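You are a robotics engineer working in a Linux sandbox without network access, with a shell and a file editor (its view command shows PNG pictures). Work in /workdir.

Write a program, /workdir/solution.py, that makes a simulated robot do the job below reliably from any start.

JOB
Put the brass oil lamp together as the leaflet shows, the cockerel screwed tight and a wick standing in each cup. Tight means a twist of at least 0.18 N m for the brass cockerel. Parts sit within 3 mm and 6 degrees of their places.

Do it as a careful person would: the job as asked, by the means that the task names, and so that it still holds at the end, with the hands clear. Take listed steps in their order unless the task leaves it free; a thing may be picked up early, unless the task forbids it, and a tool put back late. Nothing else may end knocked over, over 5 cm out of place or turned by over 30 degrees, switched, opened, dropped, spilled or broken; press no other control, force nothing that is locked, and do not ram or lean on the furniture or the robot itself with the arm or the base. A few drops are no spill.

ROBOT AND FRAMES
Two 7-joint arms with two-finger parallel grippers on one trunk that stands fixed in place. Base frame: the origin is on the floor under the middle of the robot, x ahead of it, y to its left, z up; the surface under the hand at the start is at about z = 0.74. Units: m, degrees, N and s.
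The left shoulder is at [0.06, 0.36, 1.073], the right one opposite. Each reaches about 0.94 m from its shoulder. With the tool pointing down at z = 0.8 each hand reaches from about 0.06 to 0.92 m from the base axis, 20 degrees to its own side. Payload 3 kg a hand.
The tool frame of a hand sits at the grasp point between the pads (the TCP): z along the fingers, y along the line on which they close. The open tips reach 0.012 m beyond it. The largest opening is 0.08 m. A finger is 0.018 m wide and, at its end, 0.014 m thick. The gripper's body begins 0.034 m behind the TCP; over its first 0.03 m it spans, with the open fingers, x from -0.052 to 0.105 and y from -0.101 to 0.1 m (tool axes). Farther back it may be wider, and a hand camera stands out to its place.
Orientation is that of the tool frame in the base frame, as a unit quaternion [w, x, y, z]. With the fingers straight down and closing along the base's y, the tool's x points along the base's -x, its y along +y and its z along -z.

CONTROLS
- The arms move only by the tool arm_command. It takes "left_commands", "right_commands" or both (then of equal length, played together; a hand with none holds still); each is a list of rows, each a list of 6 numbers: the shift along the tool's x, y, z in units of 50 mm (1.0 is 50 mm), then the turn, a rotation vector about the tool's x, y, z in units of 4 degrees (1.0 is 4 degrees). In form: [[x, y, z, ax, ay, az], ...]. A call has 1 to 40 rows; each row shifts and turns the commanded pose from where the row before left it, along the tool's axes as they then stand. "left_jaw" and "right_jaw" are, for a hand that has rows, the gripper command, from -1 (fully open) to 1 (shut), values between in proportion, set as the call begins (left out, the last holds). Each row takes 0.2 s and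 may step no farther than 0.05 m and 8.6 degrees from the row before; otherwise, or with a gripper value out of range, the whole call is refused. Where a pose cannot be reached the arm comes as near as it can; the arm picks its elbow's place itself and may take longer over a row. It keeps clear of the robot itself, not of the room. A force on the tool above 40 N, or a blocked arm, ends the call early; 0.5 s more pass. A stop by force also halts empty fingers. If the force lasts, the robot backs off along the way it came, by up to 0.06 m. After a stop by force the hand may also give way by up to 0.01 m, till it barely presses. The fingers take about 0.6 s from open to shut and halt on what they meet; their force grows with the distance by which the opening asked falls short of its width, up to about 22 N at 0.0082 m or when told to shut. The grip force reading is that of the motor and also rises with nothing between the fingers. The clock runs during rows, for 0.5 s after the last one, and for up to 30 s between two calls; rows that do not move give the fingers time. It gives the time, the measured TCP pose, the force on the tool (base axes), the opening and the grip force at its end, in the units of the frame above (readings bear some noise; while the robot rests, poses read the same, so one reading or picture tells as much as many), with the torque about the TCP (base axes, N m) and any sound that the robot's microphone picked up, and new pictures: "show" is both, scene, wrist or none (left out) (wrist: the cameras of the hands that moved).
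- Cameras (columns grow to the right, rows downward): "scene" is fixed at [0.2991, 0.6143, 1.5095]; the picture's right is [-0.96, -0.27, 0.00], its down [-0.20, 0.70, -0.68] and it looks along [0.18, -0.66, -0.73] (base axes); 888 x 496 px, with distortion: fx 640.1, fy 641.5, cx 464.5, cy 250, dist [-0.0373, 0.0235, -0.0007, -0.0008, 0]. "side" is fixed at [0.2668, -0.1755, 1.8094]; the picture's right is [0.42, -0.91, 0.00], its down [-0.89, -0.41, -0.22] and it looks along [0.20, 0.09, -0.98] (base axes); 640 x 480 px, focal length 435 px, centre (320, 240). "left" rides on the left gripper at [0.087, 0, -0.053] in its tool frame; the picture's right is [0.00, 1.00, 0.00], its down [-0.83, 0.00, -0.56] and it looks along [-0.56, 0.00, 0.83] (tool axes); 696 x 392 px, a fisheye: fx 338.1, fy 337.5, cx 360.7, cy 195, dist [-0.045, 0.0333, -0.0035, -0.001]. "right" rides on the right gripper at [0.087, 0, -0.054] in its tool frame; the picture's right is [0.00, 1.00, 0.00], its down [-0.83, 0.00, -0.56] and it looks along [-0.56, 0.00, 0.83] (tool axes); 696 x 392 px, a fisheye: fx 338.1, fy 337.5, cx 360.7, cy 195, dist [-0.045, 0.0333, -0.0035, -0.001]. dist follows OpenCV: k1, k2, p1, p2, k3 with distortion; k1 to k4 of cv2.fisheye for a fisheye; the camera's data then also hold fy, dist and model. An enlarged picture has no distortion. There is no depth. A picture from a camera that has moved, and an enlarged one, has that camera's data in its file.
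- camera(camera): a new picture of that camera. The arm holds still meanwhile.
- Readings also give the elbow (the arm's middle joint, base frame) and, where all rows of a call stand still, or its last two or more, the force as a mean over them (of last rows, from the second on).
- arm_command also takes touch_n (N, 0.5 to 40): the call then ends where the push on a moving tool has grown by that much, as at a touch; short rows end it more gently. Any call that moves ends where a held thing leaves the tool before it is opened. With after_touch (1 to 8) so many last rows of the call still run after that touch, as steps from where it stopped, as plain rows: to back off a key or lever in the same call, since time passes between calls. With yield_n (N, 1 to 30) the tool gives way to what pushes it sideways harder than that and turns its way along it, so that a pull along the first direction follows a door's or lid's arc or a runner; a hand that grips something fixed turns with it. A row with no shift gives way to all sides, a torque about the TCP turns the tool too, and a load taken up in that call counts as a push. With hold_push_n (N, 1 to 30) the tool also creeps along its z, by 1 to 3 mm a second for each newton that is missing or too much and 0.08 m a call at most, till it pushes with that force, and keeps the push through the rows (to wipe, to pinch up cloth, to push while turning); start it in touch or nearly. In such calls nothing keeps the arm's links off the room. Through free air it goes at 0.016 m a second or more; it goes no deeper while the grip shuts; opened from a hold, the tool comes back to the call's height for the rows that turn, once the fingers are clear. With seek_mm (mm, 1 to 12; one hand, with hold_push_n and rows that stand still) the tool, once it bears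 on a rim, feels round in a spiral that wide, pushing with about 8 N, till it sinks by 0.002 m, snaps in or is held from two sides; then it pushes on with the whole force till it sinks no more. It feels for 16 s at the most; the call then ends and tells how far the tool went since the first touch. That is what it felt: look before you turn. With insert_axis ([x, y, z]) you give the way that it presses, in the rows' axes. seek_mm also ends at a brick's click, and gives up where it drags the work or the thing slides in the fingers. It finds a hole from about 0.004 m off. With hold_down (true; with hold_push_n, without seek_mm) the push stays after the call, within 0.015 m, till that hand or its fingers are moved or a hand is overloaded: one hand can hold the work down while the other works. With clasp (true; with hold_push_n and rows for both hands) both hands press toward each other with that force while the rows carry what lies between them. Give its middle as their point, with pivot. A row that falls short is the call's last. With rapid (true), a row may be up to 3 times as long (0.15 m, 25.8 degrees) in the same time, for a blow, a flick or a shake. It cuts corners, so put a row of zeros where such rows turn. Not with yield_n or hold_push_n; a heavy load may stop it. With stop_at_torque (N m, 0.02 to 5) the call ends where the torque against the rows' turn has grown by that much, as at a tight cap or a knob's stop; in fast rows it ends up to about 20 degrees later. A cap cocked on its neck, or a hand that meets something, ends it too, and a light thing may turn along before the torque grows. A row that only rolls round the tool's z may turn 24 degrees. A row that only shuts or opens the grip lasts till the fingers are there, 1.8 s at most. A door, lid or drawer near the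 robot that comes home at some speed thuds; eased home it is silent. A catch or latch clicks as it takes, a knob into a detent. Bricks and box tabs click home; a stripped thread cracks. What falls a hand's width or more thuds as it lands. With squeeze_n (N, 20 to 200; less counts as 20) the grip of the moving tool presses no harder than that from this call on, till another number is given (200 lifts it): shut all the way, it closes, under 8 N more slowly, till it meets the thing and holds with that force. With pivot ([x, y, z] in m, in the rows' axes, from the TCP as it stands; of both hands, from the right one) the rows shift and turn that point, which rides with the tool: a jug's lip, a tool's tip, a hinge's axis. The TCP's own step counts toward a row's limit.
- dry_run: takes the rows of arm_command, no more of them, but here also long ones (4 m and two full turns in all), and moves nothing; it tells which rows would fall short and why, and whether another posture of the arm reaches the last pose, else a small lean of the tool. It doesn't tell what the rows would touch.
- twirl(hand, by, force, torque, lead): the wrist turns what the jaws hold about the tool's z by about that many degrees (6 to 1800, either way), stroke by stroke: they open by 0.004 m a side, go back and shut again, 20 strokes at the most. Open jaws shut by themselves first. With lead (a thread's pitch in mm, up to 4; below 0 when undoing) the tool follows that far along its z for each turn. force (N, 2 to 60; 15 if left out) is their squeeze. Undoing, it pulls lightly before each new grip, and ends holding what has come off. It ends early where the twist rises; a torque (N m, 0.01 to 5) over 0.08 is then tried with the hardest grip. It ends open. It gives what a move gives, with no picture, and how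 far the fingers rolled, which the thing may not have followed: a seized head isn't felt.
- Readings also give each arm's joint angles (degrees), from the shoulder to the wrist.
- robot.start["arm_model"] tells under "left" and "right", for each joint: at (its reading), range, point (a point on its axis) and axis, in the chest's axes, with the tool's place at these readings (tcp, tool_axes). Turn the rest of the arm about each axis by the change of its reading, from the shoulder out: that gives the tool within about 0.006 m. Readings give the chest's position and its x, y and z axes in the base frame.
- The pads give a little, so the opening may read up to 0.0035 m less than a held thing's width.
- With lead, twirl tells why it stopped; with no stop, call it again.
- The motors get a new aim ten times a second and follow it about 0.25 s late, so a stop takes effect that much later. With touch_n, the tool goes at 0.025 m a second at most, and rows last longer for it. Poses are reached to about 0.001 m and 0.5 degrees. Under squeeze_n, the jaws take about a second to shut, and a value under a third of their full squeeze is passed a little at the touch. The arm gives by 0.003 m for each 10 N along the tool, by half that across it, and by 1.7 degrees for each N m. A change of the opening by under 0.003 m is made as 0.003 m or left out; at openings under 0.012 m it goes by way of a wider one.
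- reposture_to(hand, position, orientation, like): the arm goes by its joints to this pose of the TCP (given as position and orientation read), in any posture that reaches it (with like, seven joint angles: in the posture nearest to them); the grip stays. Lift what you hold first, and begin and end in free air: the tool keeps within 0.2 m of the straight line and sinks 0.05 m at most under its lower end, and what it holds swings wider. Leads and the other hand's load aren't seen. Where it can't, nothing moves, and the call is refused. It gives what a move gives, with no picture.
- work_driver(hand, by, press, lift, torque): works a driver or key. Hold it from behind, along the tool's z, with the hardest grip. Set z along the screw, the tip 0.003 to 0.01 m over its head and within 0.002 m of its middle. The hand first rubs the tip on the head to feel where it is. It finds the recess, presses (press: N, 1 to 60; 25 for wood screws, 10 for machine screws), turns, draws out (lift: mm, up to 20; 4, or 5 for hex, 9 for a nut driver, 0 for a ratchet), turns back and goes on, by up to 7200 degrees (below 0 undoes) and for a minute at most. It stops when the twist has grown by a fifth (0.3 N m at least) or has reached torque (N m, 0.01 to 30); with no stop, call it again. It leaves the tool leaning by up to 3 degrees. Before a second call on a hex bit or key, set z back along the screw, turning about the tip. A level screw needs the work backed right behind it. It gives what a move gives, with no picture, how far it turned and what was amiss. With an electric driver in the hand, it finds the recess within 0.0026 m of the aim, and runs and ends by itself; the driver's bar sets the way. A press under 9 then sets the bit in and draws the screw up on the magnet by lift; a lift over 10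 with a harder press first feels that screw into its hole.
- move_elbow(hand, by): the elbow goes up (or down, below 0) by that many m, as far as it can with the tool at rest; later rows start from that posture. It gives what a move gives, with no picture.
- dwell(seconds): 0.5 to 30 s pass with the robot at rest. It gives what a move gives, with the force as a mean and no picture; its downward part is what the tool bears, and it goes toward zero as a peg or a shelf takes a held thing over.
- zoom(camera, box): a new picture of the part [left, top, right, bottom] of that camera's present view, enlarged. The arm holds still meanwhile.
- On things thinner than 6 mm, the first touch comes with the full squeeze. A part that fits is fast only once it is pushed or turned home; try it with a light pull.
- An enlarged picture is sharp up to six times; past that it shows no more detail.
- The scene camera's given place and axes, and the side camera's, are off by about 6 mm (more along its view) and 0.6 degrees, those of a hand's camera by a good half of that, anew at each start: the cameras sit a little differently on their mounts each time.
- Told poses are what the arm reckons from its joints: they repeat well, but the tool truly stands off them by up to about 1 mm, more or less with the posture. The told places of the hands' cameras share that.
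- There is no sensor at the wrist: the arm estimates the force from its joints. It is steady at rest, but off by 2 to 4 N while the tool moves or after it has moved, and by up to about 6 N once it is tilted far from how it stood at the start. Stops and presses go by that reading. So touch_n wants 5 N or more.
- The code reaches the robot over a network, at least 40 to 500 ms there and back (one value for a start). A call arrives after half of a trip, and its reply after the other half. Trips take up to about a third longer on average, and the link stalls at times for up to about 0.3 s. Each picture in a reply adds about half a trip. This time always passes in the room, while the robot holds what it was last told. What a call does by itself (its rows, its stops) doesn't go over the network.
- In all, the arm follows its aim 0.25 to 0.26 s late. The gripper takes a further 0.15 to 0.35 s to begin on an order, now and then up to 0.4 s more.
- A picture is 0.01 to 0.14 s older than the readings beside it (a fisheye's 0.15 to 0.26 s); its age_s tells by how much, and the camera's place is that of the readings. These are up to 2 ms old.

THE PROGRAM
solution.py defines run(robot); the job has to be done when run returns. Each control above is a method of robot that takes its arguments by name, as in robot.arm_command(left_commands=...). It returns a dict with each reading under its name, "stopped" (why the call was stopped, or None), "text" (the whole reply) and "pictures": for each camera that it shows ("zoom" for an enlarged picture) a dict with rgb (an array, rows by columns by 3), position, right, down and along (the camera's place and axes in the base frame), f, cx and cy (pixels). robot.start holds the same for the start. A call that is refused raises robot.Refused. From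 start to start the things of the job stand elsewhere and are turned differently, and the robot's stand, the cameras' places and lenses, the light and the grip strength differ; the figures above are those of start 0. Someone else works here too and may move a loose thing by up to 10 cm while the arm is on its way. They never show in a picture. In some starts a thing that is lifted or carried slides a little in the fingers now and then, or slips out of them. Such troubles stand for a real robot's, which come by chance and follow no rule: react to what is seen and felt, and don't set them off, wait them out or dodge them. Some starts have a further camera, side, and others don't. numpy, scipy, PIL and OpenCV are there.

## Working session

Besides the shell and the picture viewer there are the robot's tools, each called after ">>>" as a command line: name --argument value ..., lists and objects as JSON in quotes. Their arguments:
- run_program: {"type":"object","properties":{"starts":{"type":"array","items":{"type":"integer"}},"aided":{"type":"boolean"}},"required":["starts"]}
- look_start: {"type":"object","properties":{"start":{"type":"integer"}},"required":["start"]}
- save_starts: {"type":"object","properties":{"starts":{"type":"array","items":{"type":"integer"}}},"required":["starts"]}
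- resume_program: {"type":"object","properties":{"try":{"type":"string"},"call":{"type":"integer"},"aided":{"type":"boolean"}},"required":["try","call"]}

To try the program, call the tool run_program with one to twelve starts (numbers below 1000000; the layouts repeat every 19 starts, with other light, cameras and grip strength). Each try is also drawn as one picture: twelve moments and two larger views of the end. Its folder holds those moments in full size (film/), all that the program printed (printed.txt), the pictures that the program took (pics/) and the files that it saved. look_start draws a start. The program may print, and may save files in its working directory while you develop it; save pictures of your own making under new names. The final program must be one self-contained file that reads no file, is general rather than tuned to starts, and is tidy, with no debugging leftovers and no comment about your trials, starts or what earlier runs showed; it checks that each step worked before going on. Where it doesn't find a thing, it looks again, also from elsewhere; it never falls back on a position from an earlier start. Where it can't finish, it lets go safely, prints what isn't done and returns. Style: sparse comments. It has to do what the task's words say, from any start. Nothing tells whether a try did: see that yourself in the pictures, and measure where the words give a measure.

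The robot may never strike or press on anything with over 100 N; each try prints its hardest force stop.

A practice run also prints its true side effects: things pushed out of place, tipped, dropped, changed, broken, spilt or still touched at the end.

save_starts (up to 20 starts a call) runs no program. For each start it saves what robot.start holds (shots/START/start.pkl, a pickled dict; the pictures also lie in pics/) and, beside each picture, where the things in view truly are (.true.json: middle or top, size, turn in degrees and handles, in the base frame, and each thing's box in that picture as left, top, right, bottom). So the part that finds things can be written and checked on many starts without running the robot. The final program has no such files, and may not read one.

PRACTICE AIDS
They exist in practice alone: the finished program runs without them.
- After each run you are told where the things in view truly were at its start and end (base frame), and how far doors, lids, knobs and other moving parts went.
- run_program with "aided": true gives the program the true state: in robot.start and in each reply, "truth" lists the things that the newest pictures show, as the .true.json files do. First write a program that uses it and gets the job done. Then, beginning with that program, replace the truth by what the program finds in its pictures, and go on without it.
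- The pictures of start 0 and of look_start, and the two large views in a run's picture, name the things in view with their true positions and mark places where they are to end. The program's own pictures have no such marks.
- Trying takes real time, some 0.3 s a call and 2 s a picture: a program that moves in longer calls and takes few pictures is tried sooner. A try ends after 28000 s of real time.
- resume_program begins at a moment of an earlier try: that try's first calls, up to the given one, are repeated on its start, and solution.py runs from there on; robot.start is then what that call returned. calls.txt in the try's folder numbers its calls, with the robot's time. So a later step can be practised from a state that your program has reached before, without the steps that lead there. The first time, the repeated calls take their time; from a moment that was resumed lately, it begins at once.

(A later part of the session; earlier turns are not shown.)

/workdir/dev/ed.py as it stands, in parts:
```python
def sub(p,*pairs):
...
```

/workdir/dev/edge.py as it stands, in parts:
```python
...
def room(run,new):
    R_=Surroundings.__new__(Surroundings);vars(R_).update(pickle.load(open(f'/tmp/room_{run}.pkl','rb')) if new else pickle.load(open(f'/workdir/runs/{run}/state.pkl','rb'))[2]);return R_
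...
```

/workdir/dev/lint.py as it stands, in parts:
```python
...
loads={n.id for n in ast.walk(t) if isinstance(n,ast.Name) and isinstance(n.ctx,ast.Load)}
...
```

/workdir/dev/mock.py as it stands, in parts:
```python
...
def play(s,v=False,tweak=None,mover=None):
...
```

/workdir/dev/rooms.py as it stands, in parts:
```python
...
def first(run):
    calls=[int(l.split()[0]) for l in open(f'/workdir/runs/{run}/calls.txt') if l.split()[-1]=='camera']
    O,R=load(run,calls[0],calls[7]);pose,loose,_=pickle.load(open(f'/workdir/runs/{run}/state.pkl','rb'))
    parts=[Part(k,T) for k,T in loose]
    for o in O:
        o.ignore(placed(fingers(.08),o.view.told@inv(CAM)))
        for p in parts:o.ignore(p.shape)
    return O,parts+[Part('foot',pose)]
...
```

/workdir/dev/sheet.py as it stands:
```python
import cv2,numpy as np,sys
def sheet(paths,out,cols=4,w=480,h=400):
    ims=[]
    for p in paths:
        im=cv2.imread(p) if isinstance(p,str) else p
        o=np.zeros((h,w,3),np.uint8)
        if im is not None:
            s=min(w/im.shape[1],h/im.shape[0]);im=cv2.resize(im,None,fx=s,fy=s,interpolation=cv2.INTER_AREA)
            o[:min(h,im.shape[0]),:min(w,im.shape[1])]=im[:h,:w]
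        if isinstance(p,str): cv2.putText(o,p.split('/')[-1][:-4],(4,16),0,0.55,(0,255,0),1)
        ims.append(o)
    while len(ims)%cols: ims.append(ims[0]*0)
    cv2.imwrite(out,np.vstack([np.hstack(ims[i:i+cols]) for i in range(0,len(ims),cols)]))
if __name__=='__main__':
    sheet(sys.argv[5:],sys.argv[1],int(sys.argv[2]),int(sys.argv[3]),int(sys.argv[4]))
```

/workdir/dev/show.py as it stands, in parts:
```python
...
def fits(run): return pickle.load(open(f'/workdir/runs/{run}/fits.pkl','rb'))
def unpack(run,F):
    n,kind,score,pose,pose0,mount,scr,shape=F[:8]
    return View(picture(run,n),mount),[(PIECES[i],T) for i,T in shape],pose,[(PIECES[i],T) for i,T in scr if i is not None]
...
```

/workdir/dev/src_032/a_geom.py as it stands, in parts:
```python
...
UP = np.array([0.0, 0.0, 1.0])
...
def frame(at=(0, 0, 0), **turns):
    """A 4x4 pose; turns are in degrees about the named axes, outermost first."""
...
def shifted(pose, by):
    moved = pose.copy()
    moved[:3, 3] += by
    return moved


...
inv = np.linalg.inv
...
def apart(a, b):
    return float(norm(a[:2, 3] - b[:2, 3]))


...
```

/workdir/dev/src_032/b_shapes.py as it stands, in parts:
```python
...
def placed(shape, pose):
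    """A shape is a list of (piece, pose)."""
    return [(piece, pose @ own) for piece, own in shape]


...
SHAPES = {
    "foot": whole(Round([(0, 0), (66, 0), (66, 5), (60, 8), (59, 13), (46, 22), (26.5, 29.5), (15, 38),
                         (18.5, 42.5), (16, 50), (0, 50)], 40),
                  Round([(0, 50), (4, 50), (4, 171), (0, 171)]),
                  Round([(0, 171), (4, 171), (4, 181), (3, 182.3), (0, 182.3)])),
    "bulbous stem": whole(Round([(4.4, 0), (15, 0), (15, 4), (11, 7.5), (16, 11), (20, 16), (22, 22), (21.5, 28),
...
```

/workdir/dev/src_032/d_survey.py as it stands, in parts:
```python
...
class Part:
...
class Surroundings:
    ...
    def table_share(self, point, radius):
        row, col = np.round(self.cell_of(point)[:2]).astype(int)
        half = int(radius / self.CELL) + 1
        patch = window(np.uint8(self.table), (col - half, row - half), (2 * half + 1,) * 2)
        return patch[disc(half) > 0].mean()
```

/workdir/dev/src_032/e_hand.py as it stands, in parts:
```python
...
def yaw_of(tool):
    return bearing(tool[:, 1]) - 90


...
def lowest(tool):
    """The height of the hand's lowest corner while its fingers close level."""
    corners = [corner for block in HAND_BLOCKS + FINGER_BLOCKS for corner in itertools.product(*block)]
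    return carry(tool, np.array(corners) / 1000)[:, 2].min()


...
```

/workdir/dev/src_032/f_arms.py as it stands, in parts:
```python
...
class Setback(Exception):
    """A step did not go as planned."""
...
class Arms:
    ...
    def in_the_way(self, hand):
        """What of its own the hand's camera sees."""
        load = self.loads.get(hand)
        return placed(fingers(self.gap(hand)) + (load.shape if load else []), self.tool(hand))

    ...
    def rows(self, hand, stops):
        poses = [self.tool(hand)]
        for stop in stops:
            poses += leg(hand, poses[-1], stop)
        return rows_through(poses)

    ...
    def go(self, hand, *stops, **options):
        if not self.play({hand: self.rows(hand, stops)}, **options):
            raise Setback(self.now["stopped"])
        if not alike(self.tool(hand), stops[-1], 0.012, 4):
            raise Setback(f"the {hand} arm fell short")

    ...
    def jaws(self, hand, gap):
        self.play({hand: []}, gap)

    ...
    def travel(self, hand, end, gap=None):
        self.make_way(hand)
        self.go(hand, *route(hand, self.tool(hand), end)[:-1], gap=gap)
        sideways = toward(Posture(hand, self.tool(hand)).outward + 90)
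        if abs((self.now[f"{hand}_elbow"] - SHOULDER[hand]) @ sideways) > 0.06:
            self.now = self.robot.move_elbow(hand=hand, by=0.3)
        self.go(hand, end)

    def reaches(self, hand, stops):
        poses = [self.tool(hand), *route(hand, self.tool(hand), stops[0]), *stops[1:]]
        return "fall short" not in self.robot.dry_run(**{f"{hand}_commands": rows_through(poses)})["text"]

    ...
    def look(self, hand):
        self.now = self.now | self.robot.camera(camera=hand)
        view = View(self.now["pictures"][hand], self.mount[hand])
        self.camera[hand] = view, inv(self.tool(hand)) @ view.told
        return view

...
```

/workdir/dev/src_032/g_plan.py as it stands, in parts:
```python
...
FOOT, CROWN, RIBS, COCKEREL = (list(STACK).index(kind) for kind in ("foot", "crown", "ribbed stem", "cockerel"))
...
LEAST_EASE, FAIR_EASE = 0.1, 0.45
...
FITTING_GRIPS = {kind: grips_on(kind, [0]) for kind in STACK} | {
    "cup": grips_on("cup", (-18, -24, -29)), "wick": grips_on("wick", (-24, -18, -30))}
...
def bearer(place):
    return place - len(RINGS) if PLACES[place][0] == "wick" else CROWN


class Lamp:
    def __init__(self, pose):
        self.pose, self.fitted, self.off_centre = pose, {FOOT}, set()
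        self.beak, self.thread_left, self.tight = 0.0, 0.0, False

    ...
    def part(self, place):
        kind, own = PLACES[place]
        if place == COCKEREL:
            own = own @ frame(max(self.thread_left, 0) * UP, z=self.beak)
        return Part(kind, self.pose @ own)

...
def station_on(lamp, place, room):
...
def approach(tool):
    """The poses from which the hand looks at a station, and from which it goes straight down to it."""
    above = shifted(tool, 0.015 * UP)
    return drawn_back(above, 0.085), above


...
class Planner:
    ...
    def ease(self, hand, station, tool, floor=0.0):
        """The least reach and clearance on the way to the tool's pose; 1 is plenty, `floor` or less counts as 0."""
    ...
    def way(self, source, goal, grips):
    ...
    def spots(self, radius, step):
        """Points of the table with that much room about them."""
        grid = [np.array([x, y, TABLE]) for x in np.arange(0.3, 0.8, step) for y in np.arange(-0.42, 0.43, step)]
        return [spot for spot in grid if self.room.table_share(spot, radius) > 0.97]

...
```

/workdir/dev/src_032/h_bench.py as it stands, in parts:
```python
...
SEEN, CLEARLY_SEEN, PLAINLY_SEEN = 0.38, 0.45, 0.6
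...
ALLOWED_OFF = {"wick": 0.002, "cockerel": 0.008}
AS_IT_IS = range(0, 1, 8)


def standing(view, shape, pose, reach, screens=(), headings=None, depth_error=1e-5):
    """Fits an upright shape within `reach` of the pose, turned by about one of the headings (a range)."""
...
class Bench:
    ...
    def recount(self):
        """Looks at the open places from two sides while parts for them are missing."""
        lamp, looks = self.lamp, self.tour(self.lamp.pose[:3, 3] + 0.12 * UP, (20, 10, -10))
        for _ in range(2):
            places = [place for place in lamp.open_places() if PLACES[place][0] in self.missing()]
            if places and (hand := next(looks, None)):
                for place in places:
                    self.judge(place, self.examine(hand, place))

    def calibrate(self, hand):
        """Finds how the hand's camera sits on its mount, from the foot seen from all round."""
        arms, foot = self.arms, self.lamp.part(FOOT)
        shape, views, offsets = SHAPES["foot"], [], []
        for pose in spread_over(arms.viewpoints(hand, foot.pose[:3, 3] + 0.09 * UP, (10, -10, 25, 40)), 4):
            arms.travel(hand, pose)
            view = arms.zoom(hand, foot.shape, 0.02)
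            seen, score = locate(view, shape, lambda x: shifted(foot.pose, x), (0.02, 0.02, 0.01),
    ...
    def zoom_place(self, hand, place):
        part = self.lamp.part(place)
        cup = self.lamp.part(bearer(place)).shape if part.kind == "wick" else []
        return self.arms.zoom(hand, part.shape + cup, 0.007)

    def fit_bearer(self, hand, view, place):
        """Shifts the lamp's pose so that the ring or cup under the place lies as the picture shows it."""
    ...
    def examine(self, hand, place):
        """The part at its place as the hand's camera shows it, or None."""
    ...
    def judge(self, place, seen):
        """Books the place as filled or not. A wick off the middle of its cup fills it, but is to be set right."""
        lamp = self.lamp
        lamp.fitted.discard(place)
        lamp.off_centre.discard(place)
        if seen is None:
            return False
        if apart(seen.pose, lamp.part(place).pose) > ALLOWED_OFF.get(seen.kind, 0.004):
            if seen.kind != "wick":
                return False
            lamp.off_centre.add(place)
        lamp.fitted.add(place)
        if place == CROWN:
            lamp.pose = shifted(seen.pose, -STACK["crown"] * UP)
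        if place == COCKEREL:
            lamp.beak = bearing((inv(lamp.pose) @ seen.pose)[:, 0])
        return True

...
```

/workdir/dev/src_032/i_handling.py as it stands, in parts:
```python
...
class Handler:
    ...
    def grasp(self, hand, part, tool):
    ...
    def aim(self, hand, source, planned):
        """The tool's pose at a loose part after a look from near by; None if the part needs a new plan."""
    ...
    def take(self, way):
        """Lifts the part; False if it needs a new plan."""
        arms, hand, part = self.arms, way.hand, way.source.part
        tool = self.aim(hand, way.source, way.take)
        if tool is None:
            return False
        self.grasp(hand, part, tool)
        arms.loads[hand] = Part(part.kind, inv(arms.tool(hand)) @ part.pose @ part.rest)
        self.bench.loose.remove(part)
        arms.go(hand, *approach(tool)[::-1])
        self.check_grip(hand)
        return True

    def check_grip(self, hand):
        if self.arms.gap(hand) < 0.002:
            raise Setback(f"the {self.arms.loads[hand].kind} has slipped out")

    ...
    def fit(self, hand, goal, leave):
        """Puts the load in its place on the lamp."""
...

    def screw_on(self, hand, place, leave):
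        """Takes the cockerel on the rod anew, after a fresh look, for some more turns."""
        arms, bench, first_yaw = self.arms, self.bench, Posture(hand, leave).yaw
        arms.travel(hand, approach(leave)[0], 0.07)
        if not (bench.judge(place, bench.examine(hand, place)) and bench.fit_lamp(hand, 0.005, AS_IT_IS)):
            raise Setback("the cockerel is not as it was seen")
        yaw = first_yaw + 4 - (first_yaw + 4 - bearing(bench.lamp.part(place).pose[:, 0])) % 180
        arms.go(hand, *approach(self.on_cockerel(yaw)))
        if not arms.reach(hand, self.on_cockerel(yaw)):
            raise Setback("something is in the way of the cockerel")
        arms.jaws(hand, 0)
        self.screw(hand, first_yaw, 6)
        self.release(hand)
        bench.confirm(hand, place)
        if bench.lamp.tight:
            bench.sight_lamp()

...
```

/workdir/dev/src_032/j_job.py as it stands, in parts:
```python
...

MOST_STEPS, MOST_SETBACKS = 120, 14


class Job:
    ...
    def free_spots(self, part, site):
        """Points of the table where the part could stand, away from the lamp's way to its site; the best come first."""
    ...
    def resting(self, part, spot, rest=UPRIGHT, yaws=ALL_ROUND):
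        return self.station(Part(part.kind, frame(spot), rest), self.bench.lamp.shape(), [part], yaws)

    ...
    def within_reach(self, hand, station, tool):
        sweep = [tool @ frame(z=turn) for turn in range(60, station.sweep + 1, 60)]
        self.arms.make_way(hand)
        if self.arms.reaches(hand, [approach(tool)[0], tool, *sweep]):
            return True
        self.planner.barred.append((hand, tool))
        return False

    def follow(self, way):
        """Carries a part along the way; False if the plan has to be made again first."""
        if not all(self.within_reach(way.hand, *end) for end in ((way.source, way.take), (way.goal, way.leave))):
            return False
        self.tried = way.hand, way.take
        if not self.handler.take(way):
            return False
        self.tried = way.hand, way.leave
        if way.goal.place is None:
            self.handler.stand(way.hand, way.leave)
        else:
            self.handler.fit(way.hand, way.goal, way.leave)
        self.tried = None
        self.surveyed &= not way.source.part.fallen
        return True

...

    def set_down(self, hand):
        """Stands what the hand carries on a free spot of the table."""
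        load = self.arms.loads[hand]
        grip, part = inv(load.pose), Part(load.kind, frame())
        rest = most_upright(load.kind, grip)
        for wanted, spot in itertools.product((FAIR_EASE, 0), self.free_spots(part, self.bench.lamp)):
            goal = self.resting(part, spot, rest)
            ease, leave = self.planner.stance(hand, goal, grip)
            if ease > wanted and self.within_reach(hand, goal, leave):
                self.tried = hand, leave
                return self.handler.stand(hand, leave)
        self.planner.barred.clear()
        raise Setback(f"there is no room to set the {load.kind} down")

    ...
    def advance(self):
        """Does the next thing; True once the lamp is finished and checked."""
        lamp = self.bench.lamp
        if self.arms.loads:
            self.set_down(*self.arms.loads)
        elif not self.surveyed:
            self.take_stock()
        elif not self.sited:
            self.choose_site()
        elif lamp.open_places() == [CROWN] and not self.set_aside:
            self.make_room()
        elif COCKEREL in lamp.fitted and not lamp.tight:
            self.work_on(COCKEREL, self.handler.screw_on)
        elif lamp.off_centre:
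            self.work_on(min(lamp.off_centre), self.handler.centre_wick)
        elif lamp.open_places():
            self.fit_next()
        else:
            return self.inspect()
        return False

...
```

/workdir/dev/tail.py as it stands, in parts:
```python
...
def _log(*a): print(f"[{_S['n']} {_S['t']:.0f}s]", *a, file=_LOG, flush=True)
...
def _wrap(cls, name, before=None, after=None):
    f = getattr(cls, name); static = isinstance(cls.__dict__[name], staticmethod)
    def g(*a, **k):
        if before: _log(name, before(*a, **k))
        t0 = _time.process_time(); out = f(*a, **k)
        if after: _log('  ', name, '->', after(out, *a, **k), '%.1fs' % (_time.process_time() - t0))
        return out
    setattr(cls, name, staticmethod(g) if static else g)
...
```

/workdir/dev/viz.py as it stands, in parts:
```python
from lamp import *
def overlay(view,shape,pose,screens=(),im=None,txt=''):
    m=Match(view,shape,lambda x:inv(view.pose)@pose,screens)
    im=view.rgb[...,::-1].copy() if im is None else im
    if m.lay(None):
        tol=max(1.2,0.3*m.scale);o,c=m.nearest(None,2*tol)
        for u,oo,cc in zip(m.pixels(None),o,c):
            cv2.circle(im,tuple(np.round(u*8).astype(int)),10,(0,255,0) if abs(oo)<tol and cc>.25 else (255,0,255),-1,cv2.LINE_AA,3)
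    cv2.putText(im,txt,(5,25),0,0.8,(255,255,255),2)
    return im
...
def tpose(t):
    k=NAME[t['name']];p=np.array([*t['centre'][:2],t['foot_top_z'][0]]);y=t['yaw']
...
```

View /workdir/dev/a.jpg

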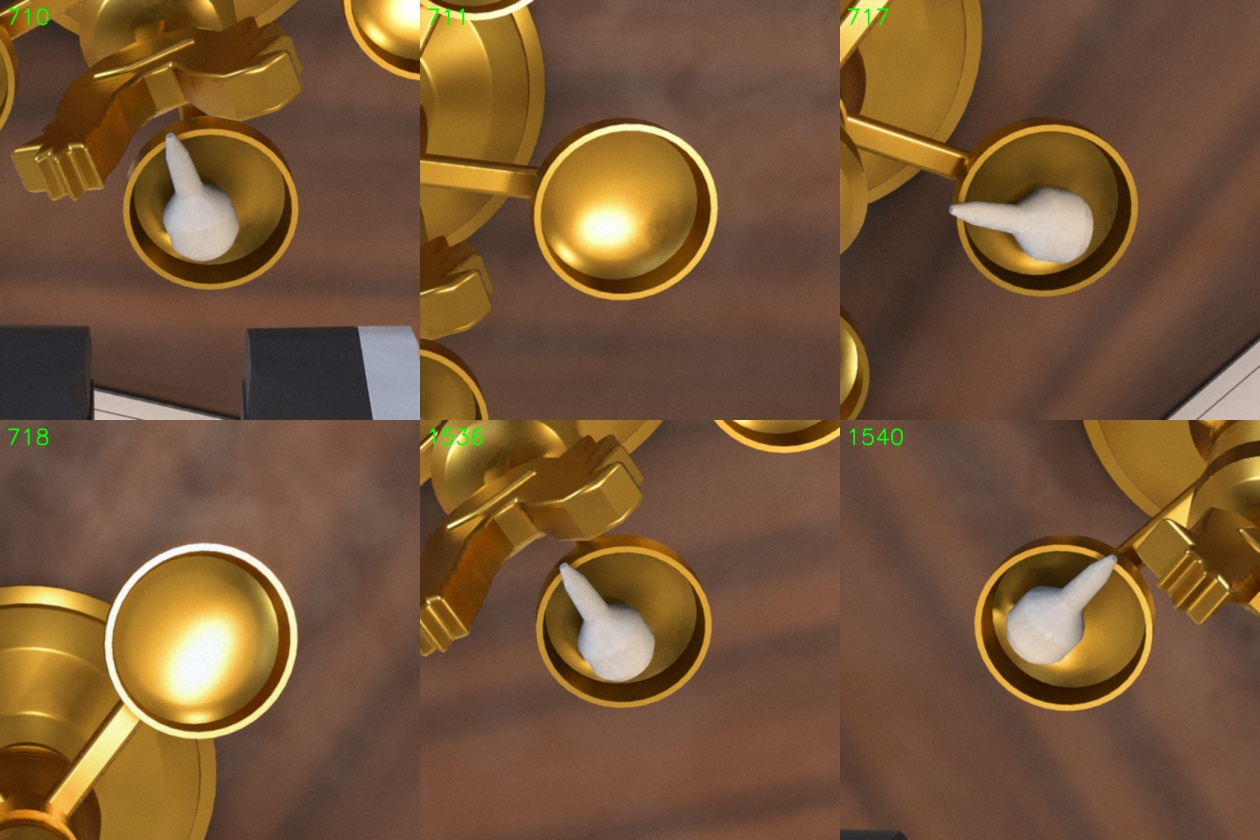

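```bash
cd /workdir/dev; cat > incup.py <<'E'
import sys,re,time
from show import *
LYING=frame(0.009*UP,y=82)@frame(-0.007*UP)
def test(run,limit):
    FF=fits(run);out=[]
    for i,F in enumerate(FF):
        n,kind,score,pose,pose0=F[:5]
        if kind!='cup' or not .84<pose[2,3]<.85 or score<.45: continue
        nxt=FF[i+1] if i+1<len(FF) else None
        has=bool(nxt and nxt[0]==n and nxt[1]=='wick' and nxt[2]>.6)
        if has or len(out)>=limit: continue
        view,shape,pose,scr=unpack(run,F)
        t=time.time()
        p,s=standing(view,placed(SHAPES['wick'],LYING),shifted(pose,.011*UP),.01,scr+placed(shape,pose),range(0,360,20))
        out.append((n,round(s,2),round(time.time()-t,1)))
    return out
for run in sys.argv[2:]:
    o=test(run,int(sys.argv[1]));print(run,' '.join(f'{n}:{s}' for n,s,t in o),o[-1][2] if o else '',flush=True)
E
export OMP_NUM_THREADS=1; (timeout 280 python3 incup.py 60 031_start115 > /tmp/a.txt 2>&1 &) ; timeout 280 python3 incup.py 10 031_start108 031_start114 031_start112 031_start139 031_start135 031_start109 026_start133 026_start136 026_start140; cat /tmp/a.txt
```

```text
031_start108 257:0.36 276:0.38 296:0.43 315:0.43 335:0.44 349:0.35 369:0.42 388:0.38 409:0.4 430:0.36 1.3
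031_start114 264:0.36 283:0.4 304:0.4 325:0.36 346:0.43 361:0.4 382:0.37 416:0.38 438:0.41 558:0.35 1.3
031_start112 107:0.44 107:0.45 283:0.39 302:0.39 323:0.41 344:0.41 397:0.33 413:0.32 432:0.41 454:0.31 1.3
031_start139 293:0.4 314:0.45 333:0.43 353:0.37 372:0.44 386:0.36 407:0.44 429:0.4 450:0.39 470:0.37 1.2
031_start135 270:0.4 290:0.34 309:0.38 328:0.41 379:0.4 395:0.38 415:0.37 434:0.39 456:0.32 494:0.41 1.1
031_start109 280:0.36 300:0.42 321:0.36 341:0.38 361:0.34 375:0.34 394:0.36 414:0.36 433:0.4 521:0.36 1.2
026_start133 228:0.38 247:0.38 268:0.39 288:0.41 309:0.43 324:0.38 344:0.31 364:0.43 383:0.36 403:0.39 1.4
026_start136 238:0.42 258:0.36 277:0.44 298:0.39 319:0.44 333:0.42 353:0.33 373:0.38 393:0.34 414:0.38 1.3
026_start140 256:0.37 276:0.38 296:0.41 316:0.43 336:0.42 351:0.41 371:0.37 391:0.42 410:0.38 430:0.42 1.4
031_start115 502:0.44 522:0.36 622:0.38 641:0.38 662:0.39 677:0.36 710:0.76 711:0.41 712:0.41 713:0.4 714:0.35 717:0.74 718:0.41 719:0.42 720:0.34 721:0.43 764:0.76 765:0.36 766:0.46 767:0.38 768:0.39 771:0.79 772:0.37 773:0.36 774:0.32 775:0.5 842:0.4 863:0.65 904:0.73 905:0.41 906:0.41 907:0.36 910:0.78 911:0.42 912:0.39 913:0.4 980:0.75 981:0.4 982:0.39 983:0.44 986:0.76 987:0.4 988:0.45 989:0.37 1060:0.43 1101:0.35 1130:0.76 1131:0.43 1134:0.75 1135:0.45 1184:0.77 1185:0.5 1188:0.77 1189:0.42 1272:0.77 1273:0.41 1277:0.74 1278:0.36 1362:0.79 1363:0.42 1.2
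```

```bash
cd /workdir; cat dev/ed.py; python3 - <<'E'
import sys; sys.path.insert(0,'dev')
from ed import sub
sub('src/g_plan.py',
 ("""        self.pose, self.fitted, self.off_centre = pose, {FOOT}, set()
""","""        self.pose, self.fitted = pose, {FOOT}
        self.off_centre, self.toppled = set(), set()  # places of wicks that are to be set right
"""))
sub('src/h_bench.py',
 ("""AS_IT_IS = range(0, 1, 8)
""","""AS_IT_IS = range(0, 1, 8)
TOPPLED_WICK = placed(SHAPES["wick"], frame(0.009 * UP, y=82) @ frame(-0.007 * UP))
"""),
 ("""                for place in places:
                    self.judge(place, self.examine(hand, place))
""","""                for place in places:
                    if not self.judge(place, self.examine(hand, place)) and self.lies_in_cup(hand, place):
                        lamp.fitted.add(place)
                        lamp.toppled.add(place)

    def lies_in_cup(self, hand, place):
        wick, screens = self.lamp.part(place), self.lamp.shape() + self.arms.in_the_way(hand)
        return wick.kind == "wick" and standing(self.zoom_place(hand, place), TOPPLED_WICK, wick.pose, 0.01, screens,
                                                range(0, 360, 20))[1] > PLAINLY_SEEN
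"""),
 ("""        lamp.fitted.discard(place)
        lamp.off_centre.discard(place)
""","""        for places in (lamp.fitted, lamp.off_centre, lamp.toppled):
            places.discard(place)
"""))
sub('src/i_handling.py',
 ("""        self.grasp(hand, part, tool)
        arms.loads[hand] = Part(part.kind, inv(arms.tool(hand)) @ part.pose @ part.rest)
        self.bench.loose.remove(part)
        arms.go(hand, *approach(tool)[::-1])
        self.check_grip(hand)
        return True
""","""        self.grasp(hand, part, tool)
        self.bench.loose.remove(part)
        self.lift(hand, part, tool)
        return True

    def lift(self, hand, part, tool):
        self.arms.loads[hand] = Part(part.kind, inv(self.arms.tool(hand)) @ part.pose @ part.rest)
        self.arms.go(hand, *approach(tool)[::-1])
        self.check_grip(hand)
"""),
 ("""        arms, hand, part = self.arms, way.hand, way.source.part
        tool = self.aim(""","""        hand, part = way.hand, way.source.part
        tool = self.aim("""),
 ("""    def screw_on(self, hand, place, leave):
""",'''    def empty_cup(self, place, way, level):
        """Takes the cup of a toppled wick off the lamp, tips it out low over the table and puts it back."""
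        arms, bench, hand, source = self.arms, self.bench, way.hand, way.source
        arms.travel(hand, approach(way.take)[0], source.opening)
        if not bench.fit_bearer(hand, bench.zoom_place(hand, place), place):
            raise Setback("the cup is not as it was seen")
        cup = bench.lamp.part(source.place)
        take = shifted(way.take, (cup.pose - source.part.pose)[:3, 3])
        for emptied in (place, source.place):
            bench.judge(emptied, None)
        self.grasp(hand, cup, take)
        self.lift(hand, cup, take)
        arms.travel(hand, approach(level)[0])
        arms.go(hand, level, way.leave)
        arms.go(hand, level, approach(level)[0])
        self.fit(hand, source, way.take)

    def screw_on(self, hand, place, leave):
'''))
sub('src/j_job.py',
 ("""MOST_STEPS, MOST_SETBACKS = 120, 14
""","""MOST_STEPS, MOST_SETBACKS = 120, 14
POURING = 105
"""),
 ("""    def set_down(self, hand):
""",'''    def pour_out(self, place):
        """Gets a toppled wick out of its cup."""
        planner, lamp = self.planner, self.bench.lamp
        source, tipped = station_on(lamp, bearer(place), planner.room), frame(y=POURING)
        for grip, spot in itertools.product(FITTING_GRIPS["cup"][::-1], self.free_spots(source.part, lamp)[:25]):
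            goal = self.resting(source.part, spot, shifted(tipped, (0.012 - lowest(tipped @ grip)) * UP))
            if way := planner.way(source, goal, [grip]):
                poses = [way.leave @ frame(y=turn) for turn in np.linspace(-POURING, 0, 4)]
                if (all(planner.ease(way.hand, goal, pose, FAIR_EASE) for pose in poses)
                        and self.within_reach(way.hand, source, way.take) and self.arms.reaches(way.hand, poses)):
                    self.tried, self.surveyed, self.setbacks = (way.hand, way.leave), False, self.setbacks + 1
                    return self.handler.empty_cup(place, way, poses[0])
        planner.barred.clear()
        raise Setback("there is no room to empty the cup")

    def set_down(self, hand):
'''),
 ("""        elif lamp.off_centre:
""","""        elif lamp.toppled:
            self.pour_out(min(lamp.toppled))
        elif lamp.off_centre:
"""))
E
python3 dev/lint.py; sh dev/build.sh; cat dev/mock.py | head -80
```

```text
def sub(p,*pairs):
    p='/workdir/'+p; s=open(p).read()
    for a,b in pairs:
        if isinstance(a,tuple):
            i=s.index(a[0]); j=s.index(a[1],i) if a[1] else len(s); s=s[:i]+b+s[j:]
        else:
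            assert a in s,(p,a); s=s.replace(a,b)
    open(p,'w').write(s)
once: ['numpy']
undefined: {'touch'}
ignore {'mask'}
long: []
"""mock.py layouts... [-v] [-fall kind] [-move] : the planner alone"""
import sys,pickle,time,glob
sys.path.insert(0,'/workdir/dev')
from lamp import *
class R: start={}; Refused=KeyError
class Moved(Exception): pass
def play(s,v=False,tweak=None,mover=None):
    job=Job(R); b=job.bench; b.lamp.pose,b.loose,job.planner.room=pickle.load(open(f'/workdir/dev/worlds/{s}.pkl','rb'))
    out=[];H=job.handler; cur={}
    job.arms.make_way=lambda h:None; job.arms.reaches=lambda *a:True; b.take_stock=lambda:None; H.withdraw=lambda:None; job.inspect=lambda:True
    def take(w):
        cur['n']=cur.get('n',0)+1
        if mover and mover(job,w.source.part,cur['n'],out): raise Moved()
        b.loose.remove(w.source.part); cur['w']=w; return True
    def least(w): return min(job.planner.ease(w.hand,w.source,w.take),job.planner.ease(w.hand,w.goal,w.leave))
    def stand(h,leave):
        w=cur['w'];p=w.source.part;T=leave@inv(w.take)@p.pose@p.rest;l=lean(T)
        if l<RIGHTS_ITSELF: q=Part(p.kind,frame((*T[:2,3],TABLE),z=bearing(T[:,0])))
        else: q=Part(p.kind,frame(w.goal.part.pose[:3,3],z=bearing(T[:,2])),p.rest if abs(l-lean(p.rest))<5 else (UPRIGHT if p.kind=='cup' else FALLEN[p.kind][0]))
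        b.loose.append(q); out.append(f"[{p.kind[:3]}{h[0]}{least(w):.1f}{' %.0f>%.0f'%(lean(p.rest),l) if p.fallen else ''}]")
    def fit(h,goal,leave):
        w=cur['w']; b.lamp.fitted.add(goal.place); b.lamp.tight=True; out.append(f"{w.source.part.kind[:2]}{h[0]}{least(w):.1f}"[:7].replace('0.','.').replace('1.0',''))
        if tweak: tweak(job)
    def move_foot(h,take,spot): out.append(f"<foot {b.lamp.pose[:2,3].round(2)}>{spot[:2].round(2)}>"); b.lamp.pose[:3,3]=spot
    def draw_out(h,src,take,shift):
        p=src.part;p.pose[:3,3]+=shift;out.append(f"[draw>{p.kind[:3]}{h[0]} {norm(shift)*100:.0f}cm {job.planner.ease(h,src,take):.1f}]")
    H.take,H.stand,H.fit,H.move_lamp,H.draw_out=take,stand,fit,move_foot,draw_out
    if tweak: tweak(job)
    t=time.time(); done=False
    for k in range(45):
        try:
            done=job.advance()
            if done: break
        except Moved: job.surveyed=False
        except Setback as e: out.append(f'SETBACK {e} '+' '.join(f'{p.kind[:3]}{p.pose[:2,3].round(2)}' for p in b.loose[:4])); break
    return done,f"{s} {'ok' if done else 'FAIL'} {time.time()-t:.0f}s @{b.lamp.pose[:2,3].round(2)} "+' '.join(out)
if __name__=='__main__':
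    L=[int(a) for a in sys.argv[1:] if a.isdigit()] or sorted(int(f.split('/')[-1][:-4]) for f in glob.glob('/workdir/dev/worlds/*.pkl'))
    from multiprocessing import Pool
    with Pool(2) as P:
        for d,line in P.imap(play,L): print(line,flush=True)
```

```bash
cd /workdir; python3 - <<'E'
import sys; sys.path.insert(0,'dev')
from ed import sub
sub('src/j_job.py',
 ('''    def follow(self, way):
        """Carries a part along the way; False if the plan has to be made again first."""
        if not all(self.within_reach(way.hand, *end) for end in ((way.source, way.take), (way.goal, way.leave))):
''','''    def passable(self, way):
        return self.within_reach(way.hand, way.source, way.take) and self.within_reach(way.hand, way.goal, way.leave)

    def follow(self, way):
        """Carries a part along the way; False if the plan has to be made again first."""
        if not self.passable(way):
'''),
 (('    def pour_out(self, place):','    def set_down(self, hand):'),
 '''    def way_to_pour(self, place):
        """A way from the lamp to a spot over which the cup of that place can be tipped, and the pose before that."""
        planner, lamp = self.planner, self.bench.lamp
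        source, tipped = station_on(lamp, bearer(place), planner.room), frame(y=POURING)
        for grip, spot in itertools.product(FITTING_GRIPS["cup"][::-1], self.free_spots(source.part, lamp)[:25]):
            goal = self.resting(source.part, spot, shifted(tipped, (0.012 - lowest(tipped @ grip)) * UP))
            way = planner.way(source, goal, [grip])
            poses = [way.leave @ frame(y=turn) for turn in np.linspace(-POURING, 0, 4)] if way else []
            if way and all(planner.ease(way.hand, goal, pose, FAIR_EASE) for pose in poses):
                return way, poses[0]
        planner.barred.clear()
        raise Setback("there is no room to empty the cup")

    def pour_out(self, place):
        way, level = self.way_to_pour(place)
        if self.passable(way):
            self.tried, self.surveyed, self.setbacks = (way.hand, way.leave), False, self.setbacks + 1
            self.handler.empty_cup(place, way, level)

'''))
E
python3 dev/lint.py; sh dev/build.sh; cd dev; cat > pour.py <<'E'
from mock import *
def one(s):
    res=[]
    def tweak(job):
        lamp=job.bench.lamp
        if len(lamp.fitted)==10:
            for place in range(10,15):
                t=time.time()
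                try:
                    w,l=job.way_to_pour(place); res.append(f"{w.hand[0]}{w.ease:.1f} ({w.leave[0,3]:.2f},{w.leave[1,3]:.2f},{w.leave[2,3]:.3f}) y{yaw_of(w.leave):.0f} t{np.degrees(np.arcsin(w.leave[2,0])):.0f} {time.time()-t:.0f}s")
                except Setback: res.append(f'NONE {time.time()-t:.0f}s')
            raise Setback('x')
    play(s,tweak=tweak); return f'{s} '+' | '.join(res)
if __name__=='__main__':
    from multiprocessing import Pool
    with Pool(2) as P:
        for l in P.imap(one,range(19)): print(l,flush=True)
E
OMP_NUM_THREADS=1 timeout 560 python3 pour.py
```

```text
once: ['numpy']
undefined: {'touch'}
ignore {'mask'}
long: []
0 r1.1 (0.32,0.04,0.794) y-225 t76 0s | l1.1 (0.32,0.02,0.794) y-135 t76 0s | l1.1 (0.32,0.02,0.794) y-135 t76 0s | r1.0 (0.32,0.04,0.794) y-225 t76 0s | r1.1 (0.32,0.04,0.794) y-225 t76 0s
1 l1.1 (0.35,0.08,0.794) y-135 t76 1s | l1.1 (0.35,0.08,0.794) y-135 t76 1s | l1.1 (0.35,0.08,0.794) y-135 t76 1s | r1.1 (0.37,-0.06,0.794) y-195 t76 0s | r1.1 (0.37,-0.06,0.794) y-195 t76 0s
2 l0.7 (0.44,-0.02,0.794) y-120 t76 0s | l1.1 (0.44,-0.02,0.794) y-120 t76 0s | l1.1 (0.44,-0.02,0.794) y-120 t76 0s | r1.1 (0.44,0.02,0.794) y-240 t76 0s | r0.7 (0.44,0.02,0.794) y-240 t76 0s
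3 l1.1 (0.34,0.14,0.794) y-150 t76 1s | l1.1 (0.34,0.14,0.794) y-150 t76 1s | l1.0 (0.34,0.14,0.794) y-150 t76 1s | l0.7 (0.34,0.14,0.794) y-150 t76 1s | r1.0 (0.55,0.13,0.794) y-210 t76 1s
4 l0.5 (0.43,0.06,0.794) y-165 t76 0s | l1.1 (0.43,0.06,0.794) y-165 t76 0s | l1.1 (0.43,0.06,0.794) y-165 t76 0s | r1.1 (0.44,0.07,0.794) y-225 t76 0s | r0.7 (0.44,0.07,0.794) y-225 t76 0s
5 l0.9 (0.43,-0.09,0.794) y-180 t76 0s | l0.9 (0.43,-0.09,0.794) y-180 t76 1s | l0.9 (0.43,-0.09,0.794) y-180 t76 1s | r0.8 (0.43,-0.09,0.794) y-180 t76 1s | r0.8 (0.43,-0.09,0.794) y-180 t76 1s
6 l0.9 (0.40,-0.12,0.794) y-165 t76 0s | l1.1 (0.40,-0.12,0.794) y-165 t76 0s | l1.1 (0.40,-0.12,0.794) y-165 t76 0s | r1.1 (0.40,-0.12,0.794) y-195 t76 0s | r1.1 (0.40,-0.12,0.794) y-195 t76 0s
7 l0.7 (0.43,-0.00,0.794) y-165 t76 0s | l1.1 (0.43,-0.00,0.794) y-165 t76 0s | l1.1 (0.43,-0.00,0.794) y-165 t76 0s | r1.1 (0.44,0.02,0.794) y-240 t76 0s | r0.9 (0.44,0.02,0.794) y-240 t76 0s
8 l0.7 (0.44,-0.02,0.794) y-120 t76 0s | l1.1 (0.44,-0.02,0.794) y-120 t76 0s | l1.1 (0.44,-0.02,0.794) y-120 t76 0s | r1.1 (0.44,0.02,0.794) y-240 t76 0s | r0.8 (0.44,0.02,0.794) y-240 t76 0s
9 l0.9 (0.44,-0.02,0.794) y-120 t76 0s | l1.1 (0.44,-0.02,0.794) y-120 t76 0s | l1.1 (0.44,-0.02,0.794) y-120 t76 0s | r1.1 (0.44,0.02,0.794) y-240 t76 0s | r0.7 (0.44,0.02,0.794) y-240 t76 0s
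10 l0.7 (0.43,-0.12,0.794) y-165 t76 0s | l1.1 (0.43,-0.12,0.794) y-165 t76 0s | l1.1 (0.43,-0.12,0.794) y-165 t76 0s | r1.1 (0.44,-0.11,0.794) y-225 t76 0s | r1.1 (0.44,-0.11,0.794) y-225 t76 0s
11 l0.7 (0.49,-0.07,0.794) y-150 t76 0s | l1.1 (0.49,-0.07,0.794) y-150 t76 0s | l1.1 (0.49,-0.07,0.794) y-150 t76 0s | r1.1 (0.49,-0.07,0.794) y-150 t76 0s | r1.1 (0.49,-0.07,0.794) y-150 t76 0s
12 l1.1 (0.38,0.04,0.794) y-120 t76 0s | l1.1 (0.38,0.04,0.794) y-120 t76 0s | r1.1 (0.38,0.10,0.794) y-225 t76 0s | r1.1 (0.38,0.10,0.794) y-225 t76 0s | r0.9 (0.38,0.10,0.794) y-225 t76 0s
13 l1.0 (0.41,-0.02,0.794) y-120 t76 0s | l1.1 (0.41,-0.02,0.794) y-120 t76 0s | l1.1 (0.41,-0.02,0.794) y-120 t76 0s | r1.1 (0.41,0.02,0.794) y-240 t76 0s | r0.9 (0.41,0.02,0.794) y-240 t76 0s
14 l1.1 (0.43,-0.01,0.794) y-150 t76 0s | l1.1 (0.43,-0.01,0.794) y-150 t76 0s | l1.0 (0.43,-0.01,0.794) y-150 t76 0s | r1.1 (0.43,0.00,0.794) y-195 t76 0s | r1.1 (0.43,0.00,0.794) y-195 t76 0s
15 l1.1 (0.44,-0.02,0.794) y-120 t76 0s | l1.1 (0.44,-0.02,0.794) y-120 t76 0s | l1.1 (0.44,-0.02,0.794) y-120 t76 0s | r1.1 (0.44,0.02,0.794) y-240 t76 0s | r1.1 (0.44,0.02,0.794) y-240 t76 0s
16 l1.1 (0.32,0.10,0.794) y-120 t76 0s | l1.1 (0.32,0.10,0.794) y-120 t76 0s | l1.0 (0.32,0.10,0.794) y-120 t76 0s | r1.0 (0.34,0.15,0.794) y-195 t76 0s | r1.1 (0.34,0.15,0.794) y-195 t76 0s
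17 r0.9 (0.38,0.01,0.794) y-225 t76 0s | l1.1 (0.41,0.04,0.794) y-120 t76 0s | l1.1 (0.41,0.04,0.794) y-120 t76 0s | r1.1 (0.38,0.01,0.794) y-225 t76 0s | r1.1 (0.38,0.01,0.794) y-225 t76 0s
18 l0.7 (0.44,-0.02,0.794) y-120 t76 0s | l1.1 (0.44,-0.02,0.794) y-120 t76 0s | l1.1 (0.44,-0.02,0.794) y-120 t76 0s | r1.1 (0.44,0.02,0.794) y-240 t76 0s | r1.1 (0.44,0.02,0.794) y-240 t76 0s
```

```bash
cd /workdir; python3 - <<'E'
import sys; sys.path.insert(0,'dev')
from ed import sub
sub('src/j_job.py',
 ('''        for grip, spot in itertools.product(FITTING_GRIPS["cup"][::-1], self.free_spots(source.part, lamp)[:25]):
''','''        spots = [spot for spot in self.free_spots(source.part, lamp) if planner.room.table_share(spot, 0.12) > 0.95]
        for grip, spot in itertools.product(FITTING_GRIPS["cup"][::-1], spots[:25]):
'''))
E
sh dev/build.sh; cd dev; OMP_NUM_THREADS=1 timeout 560 python3 pour.py | sed 's/,0.794//g; s/ t76//g'; cat > lab5.py <<'E'

_MAX_SETBACKS = 7
_rel = Handler.release
def _release(s, h):
    a = s.arms; l = a.loads.get(h)
    if l and l.kind == 'wick' and a.tool(h)[2, 3] > .87:
        _S['wn'] = _S.get('wn', 0) + 1; rng = _S['rng']
        if 'pushat' not in _S: _S['pushat'] = (int(rng.integers(1, 3)), int(rng.integers(4, 7)))
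        if _S['wn'] in _S['pushat']:
            lamp = s.bench.lamp; place = min(range(10, 15), key=lambda p: apart(lamp.part(p).pose, a.tool(h)))
            lamp.fitted.discard(place); a.jaws(h, 0.012); a.loads.pop(h); T = a.tool(h)
            a.play({h: a.rows(h, [shifted(T, T[:3, 1] * rng.choice([-1, 1]) * .024 - .004 * UP)])}, touch_n=10)
            a.go(h, *approach(a.tool(h))[::-1]); a.look(h)
            _log('TOPPLED', place); raise Setback('dev drop topple')
    _rel(s, h)
Handler.release = _release
_wrap(Handler, 'empty_cup', lambda s, p, w, l: f"{p} {w.hand} {_p(w.take)} -> {_p(w.leave)}")
_wrap(Bench, 'lies_in_cup', None, lambda o, s, h, p: f"{p} {o}")
E
cd ..
```

```text
0 r1.1 (0.34,0.15) y-195 1s | l1.1 (0.35,0.10) y-120 1s | l1.1 (0.35,0.10) y-120 1s | r1.0 (0.34,0.15) y-195 1s | r1.1 (0.34,0.15) y-195 1s
1 l1.1 (0.37,0.09) y-165 1s | l1.1 (0.37,0.09) y-165 1s | l1.1 (0.37,0.09) y-165 1s | r1.1 (0.37,0.15) y-195 1s | r1.1 (0.37,0.15) y-195 1s
2 l0.7 (0.44,-0.02) y-120 0s | l1.1 (0.44,-0.02) y-120 0s | l1.1 (0.44,-0.02) y-120 0s | r1.1 (0.44,0.02) y-240 0s | r0.7 (0.44,0.02) y-240 0s
3 r1.1 (0.43,0.18) y-180 1s | r0.7 (0.43,0.18) y-180 1s | r0.7 (0.43,0.18) y-180 1s | r0.7 (0.43,0.18) y-180 1s | r1.0 (0.55,0.13) y-210 1s
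4 l0.5 (0.43,0.06) y-165 0s | l1.1 (0.43,0.06) y-165 0s | l1.1 (0.43,0.06) y-165 0s | r1.1 (0.44,0.07) y-225 0s | r0.7 (0.44,0.07) y-225 0s
5 l0.9 (0.43,-0.09) y-180 0s | l0.9 (0.43,-0.09) y-180 1s | l0.9 (0.43,-0.09) y-180 1s | r0.8 (0.43,-0.09) y-180 1s | r0.8 (0.43,-0.09) y-180 1s
6 l0.9 (0.40,-0.12) y-165 0s | l1.1 (0.40,-0.12) y-165 0s | l1.1 (0.40,-0.12) y-165 0s | r1.1 (0.40,-0.12) y-195 0s | r1.1 (0.40,-0.12) y-195 0s
7 l0.7 (0.50,0.17) y-135 0s | l1.1 (0.50,0.17) y-135 1s | l1.1 (0.50,0.17) y-135 1s | r1.1 (0.50,-0.08) y-225 0s | r0.9 (0.50,-0.08) y-225 0s
8 l0.7 (0.44,-0.02) y-120 0s | l1.1 (0.44,-0.02) y-120 0s | l1.1 (0.44,-0.02) y-120 0s | r1.1 (0.44,0.02) y-240 0s | r0.8 (0.44,0.02) y-240 0s
9 l0.9 (0.49,-0.12) y-180 0s | l1.1 (0.49,-0.12) y-180 0s | l1.1 (0.49,-0.12) y-180 0s | r1.1 (0.50,-0.11) y-225 0s | r0.7 (0.50,-0.11) y-225 0s
10 l0.7 (0.49,0.20) y-150 0s | l1.1 (0.49,0.20) y-150 0s | l1.1 (0.49,0.20) y-150 0s | r0.8 (0.55,-0.15,0.805) y-180 t81 1s | r0.8 (0.55,-0.15,0.805) y-180 t81 1s
11 l0.7 (0.49,-0.07) y-150 0s | l1.1 (0.49,-0.07) y-150 0s | l1.1 (0.49,-0.07) y-150 0s | r1.1 (0.49,-0.07) y-150 0s | r1.1 (0.49,-0.07) y-150 0s
12 l1.1 (0.44,0.14) y-135 0s | l1.1 (0.44,0.14) y-135 0s | r1.1 (0.43,0.18) y-180 0s | r1.1 (0.43,0.18) y-180 0s | r0.9 (0.43,0.18) y-180 0s
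13 l1.0 (0.44,-0.05) y-120 0s | l1.1 (0.44,-0.05) y-120 0s | l1.1 (0.44,-0.05) y-120 0s | r1.1 (0.44,-0.04) y-240 0s | r0.9 (0.44,-0.04) y-240 0s
14 l1.1 (0.43,-0.01) y-150 0s | l1.1 (0.43,-0.01) y-150 0s | l1.0 (0.43,-0.01) y-150 0s | r1.1 (0.43,0.00) y-195 0s | r1.1 (0.43,0.00) y-195 0s
15 l1.1 (0.49,-0.04) y-150 0s | l1.1 (0.49,-0.04) y-150 0s | l1.1 (0.49,-0.04) y-150 0s | r1.1 (0.49,-0.03) y-195 0s | r1.1 (0.49,-0.03) y-195 0s
16 l0.8 (0.43,-0.18) y-195 1s | l0.8 (0.43,-0.18) y-195 1s | l0.8 (0.43,-0.18) y-195 1s | l0.7 (0.43,-0.18) y-195 1s | l0.7 (0.43,-0.18) y-195 1s
17 r0.9 (0.43,0.10) y-210 0s | l1.1 (0.44,0.08) y-135 0s | l1.1 (0.44,0.08) y-135 0s | r1.1 (0.43,0.10) y-210 0s | r1.1 (0.43,0.10) y-210 0s
18 l0.7 (0.49,-0.09) y-165 0s | l1.1 (0.49,-0.09) y-165 0s | l1.1 (0.49,-0.09) y-165 0s | r1.1 (0.50,-0.08) y-225 0s | r1.1 (0.50,-0.08) y-225 0s
```

```bash
cd /workdir; sed -i 's/table_share(spot, 0.12) > 0.95/table_share(spot, 0.12) > 0.9/' src/j_job.py; sh dev/mk.sh; cat dev/lab5.py >> solution.py; python3 -c "import ast;ast.parse(open('solution.py').read())"
```

```text
(no output)
```

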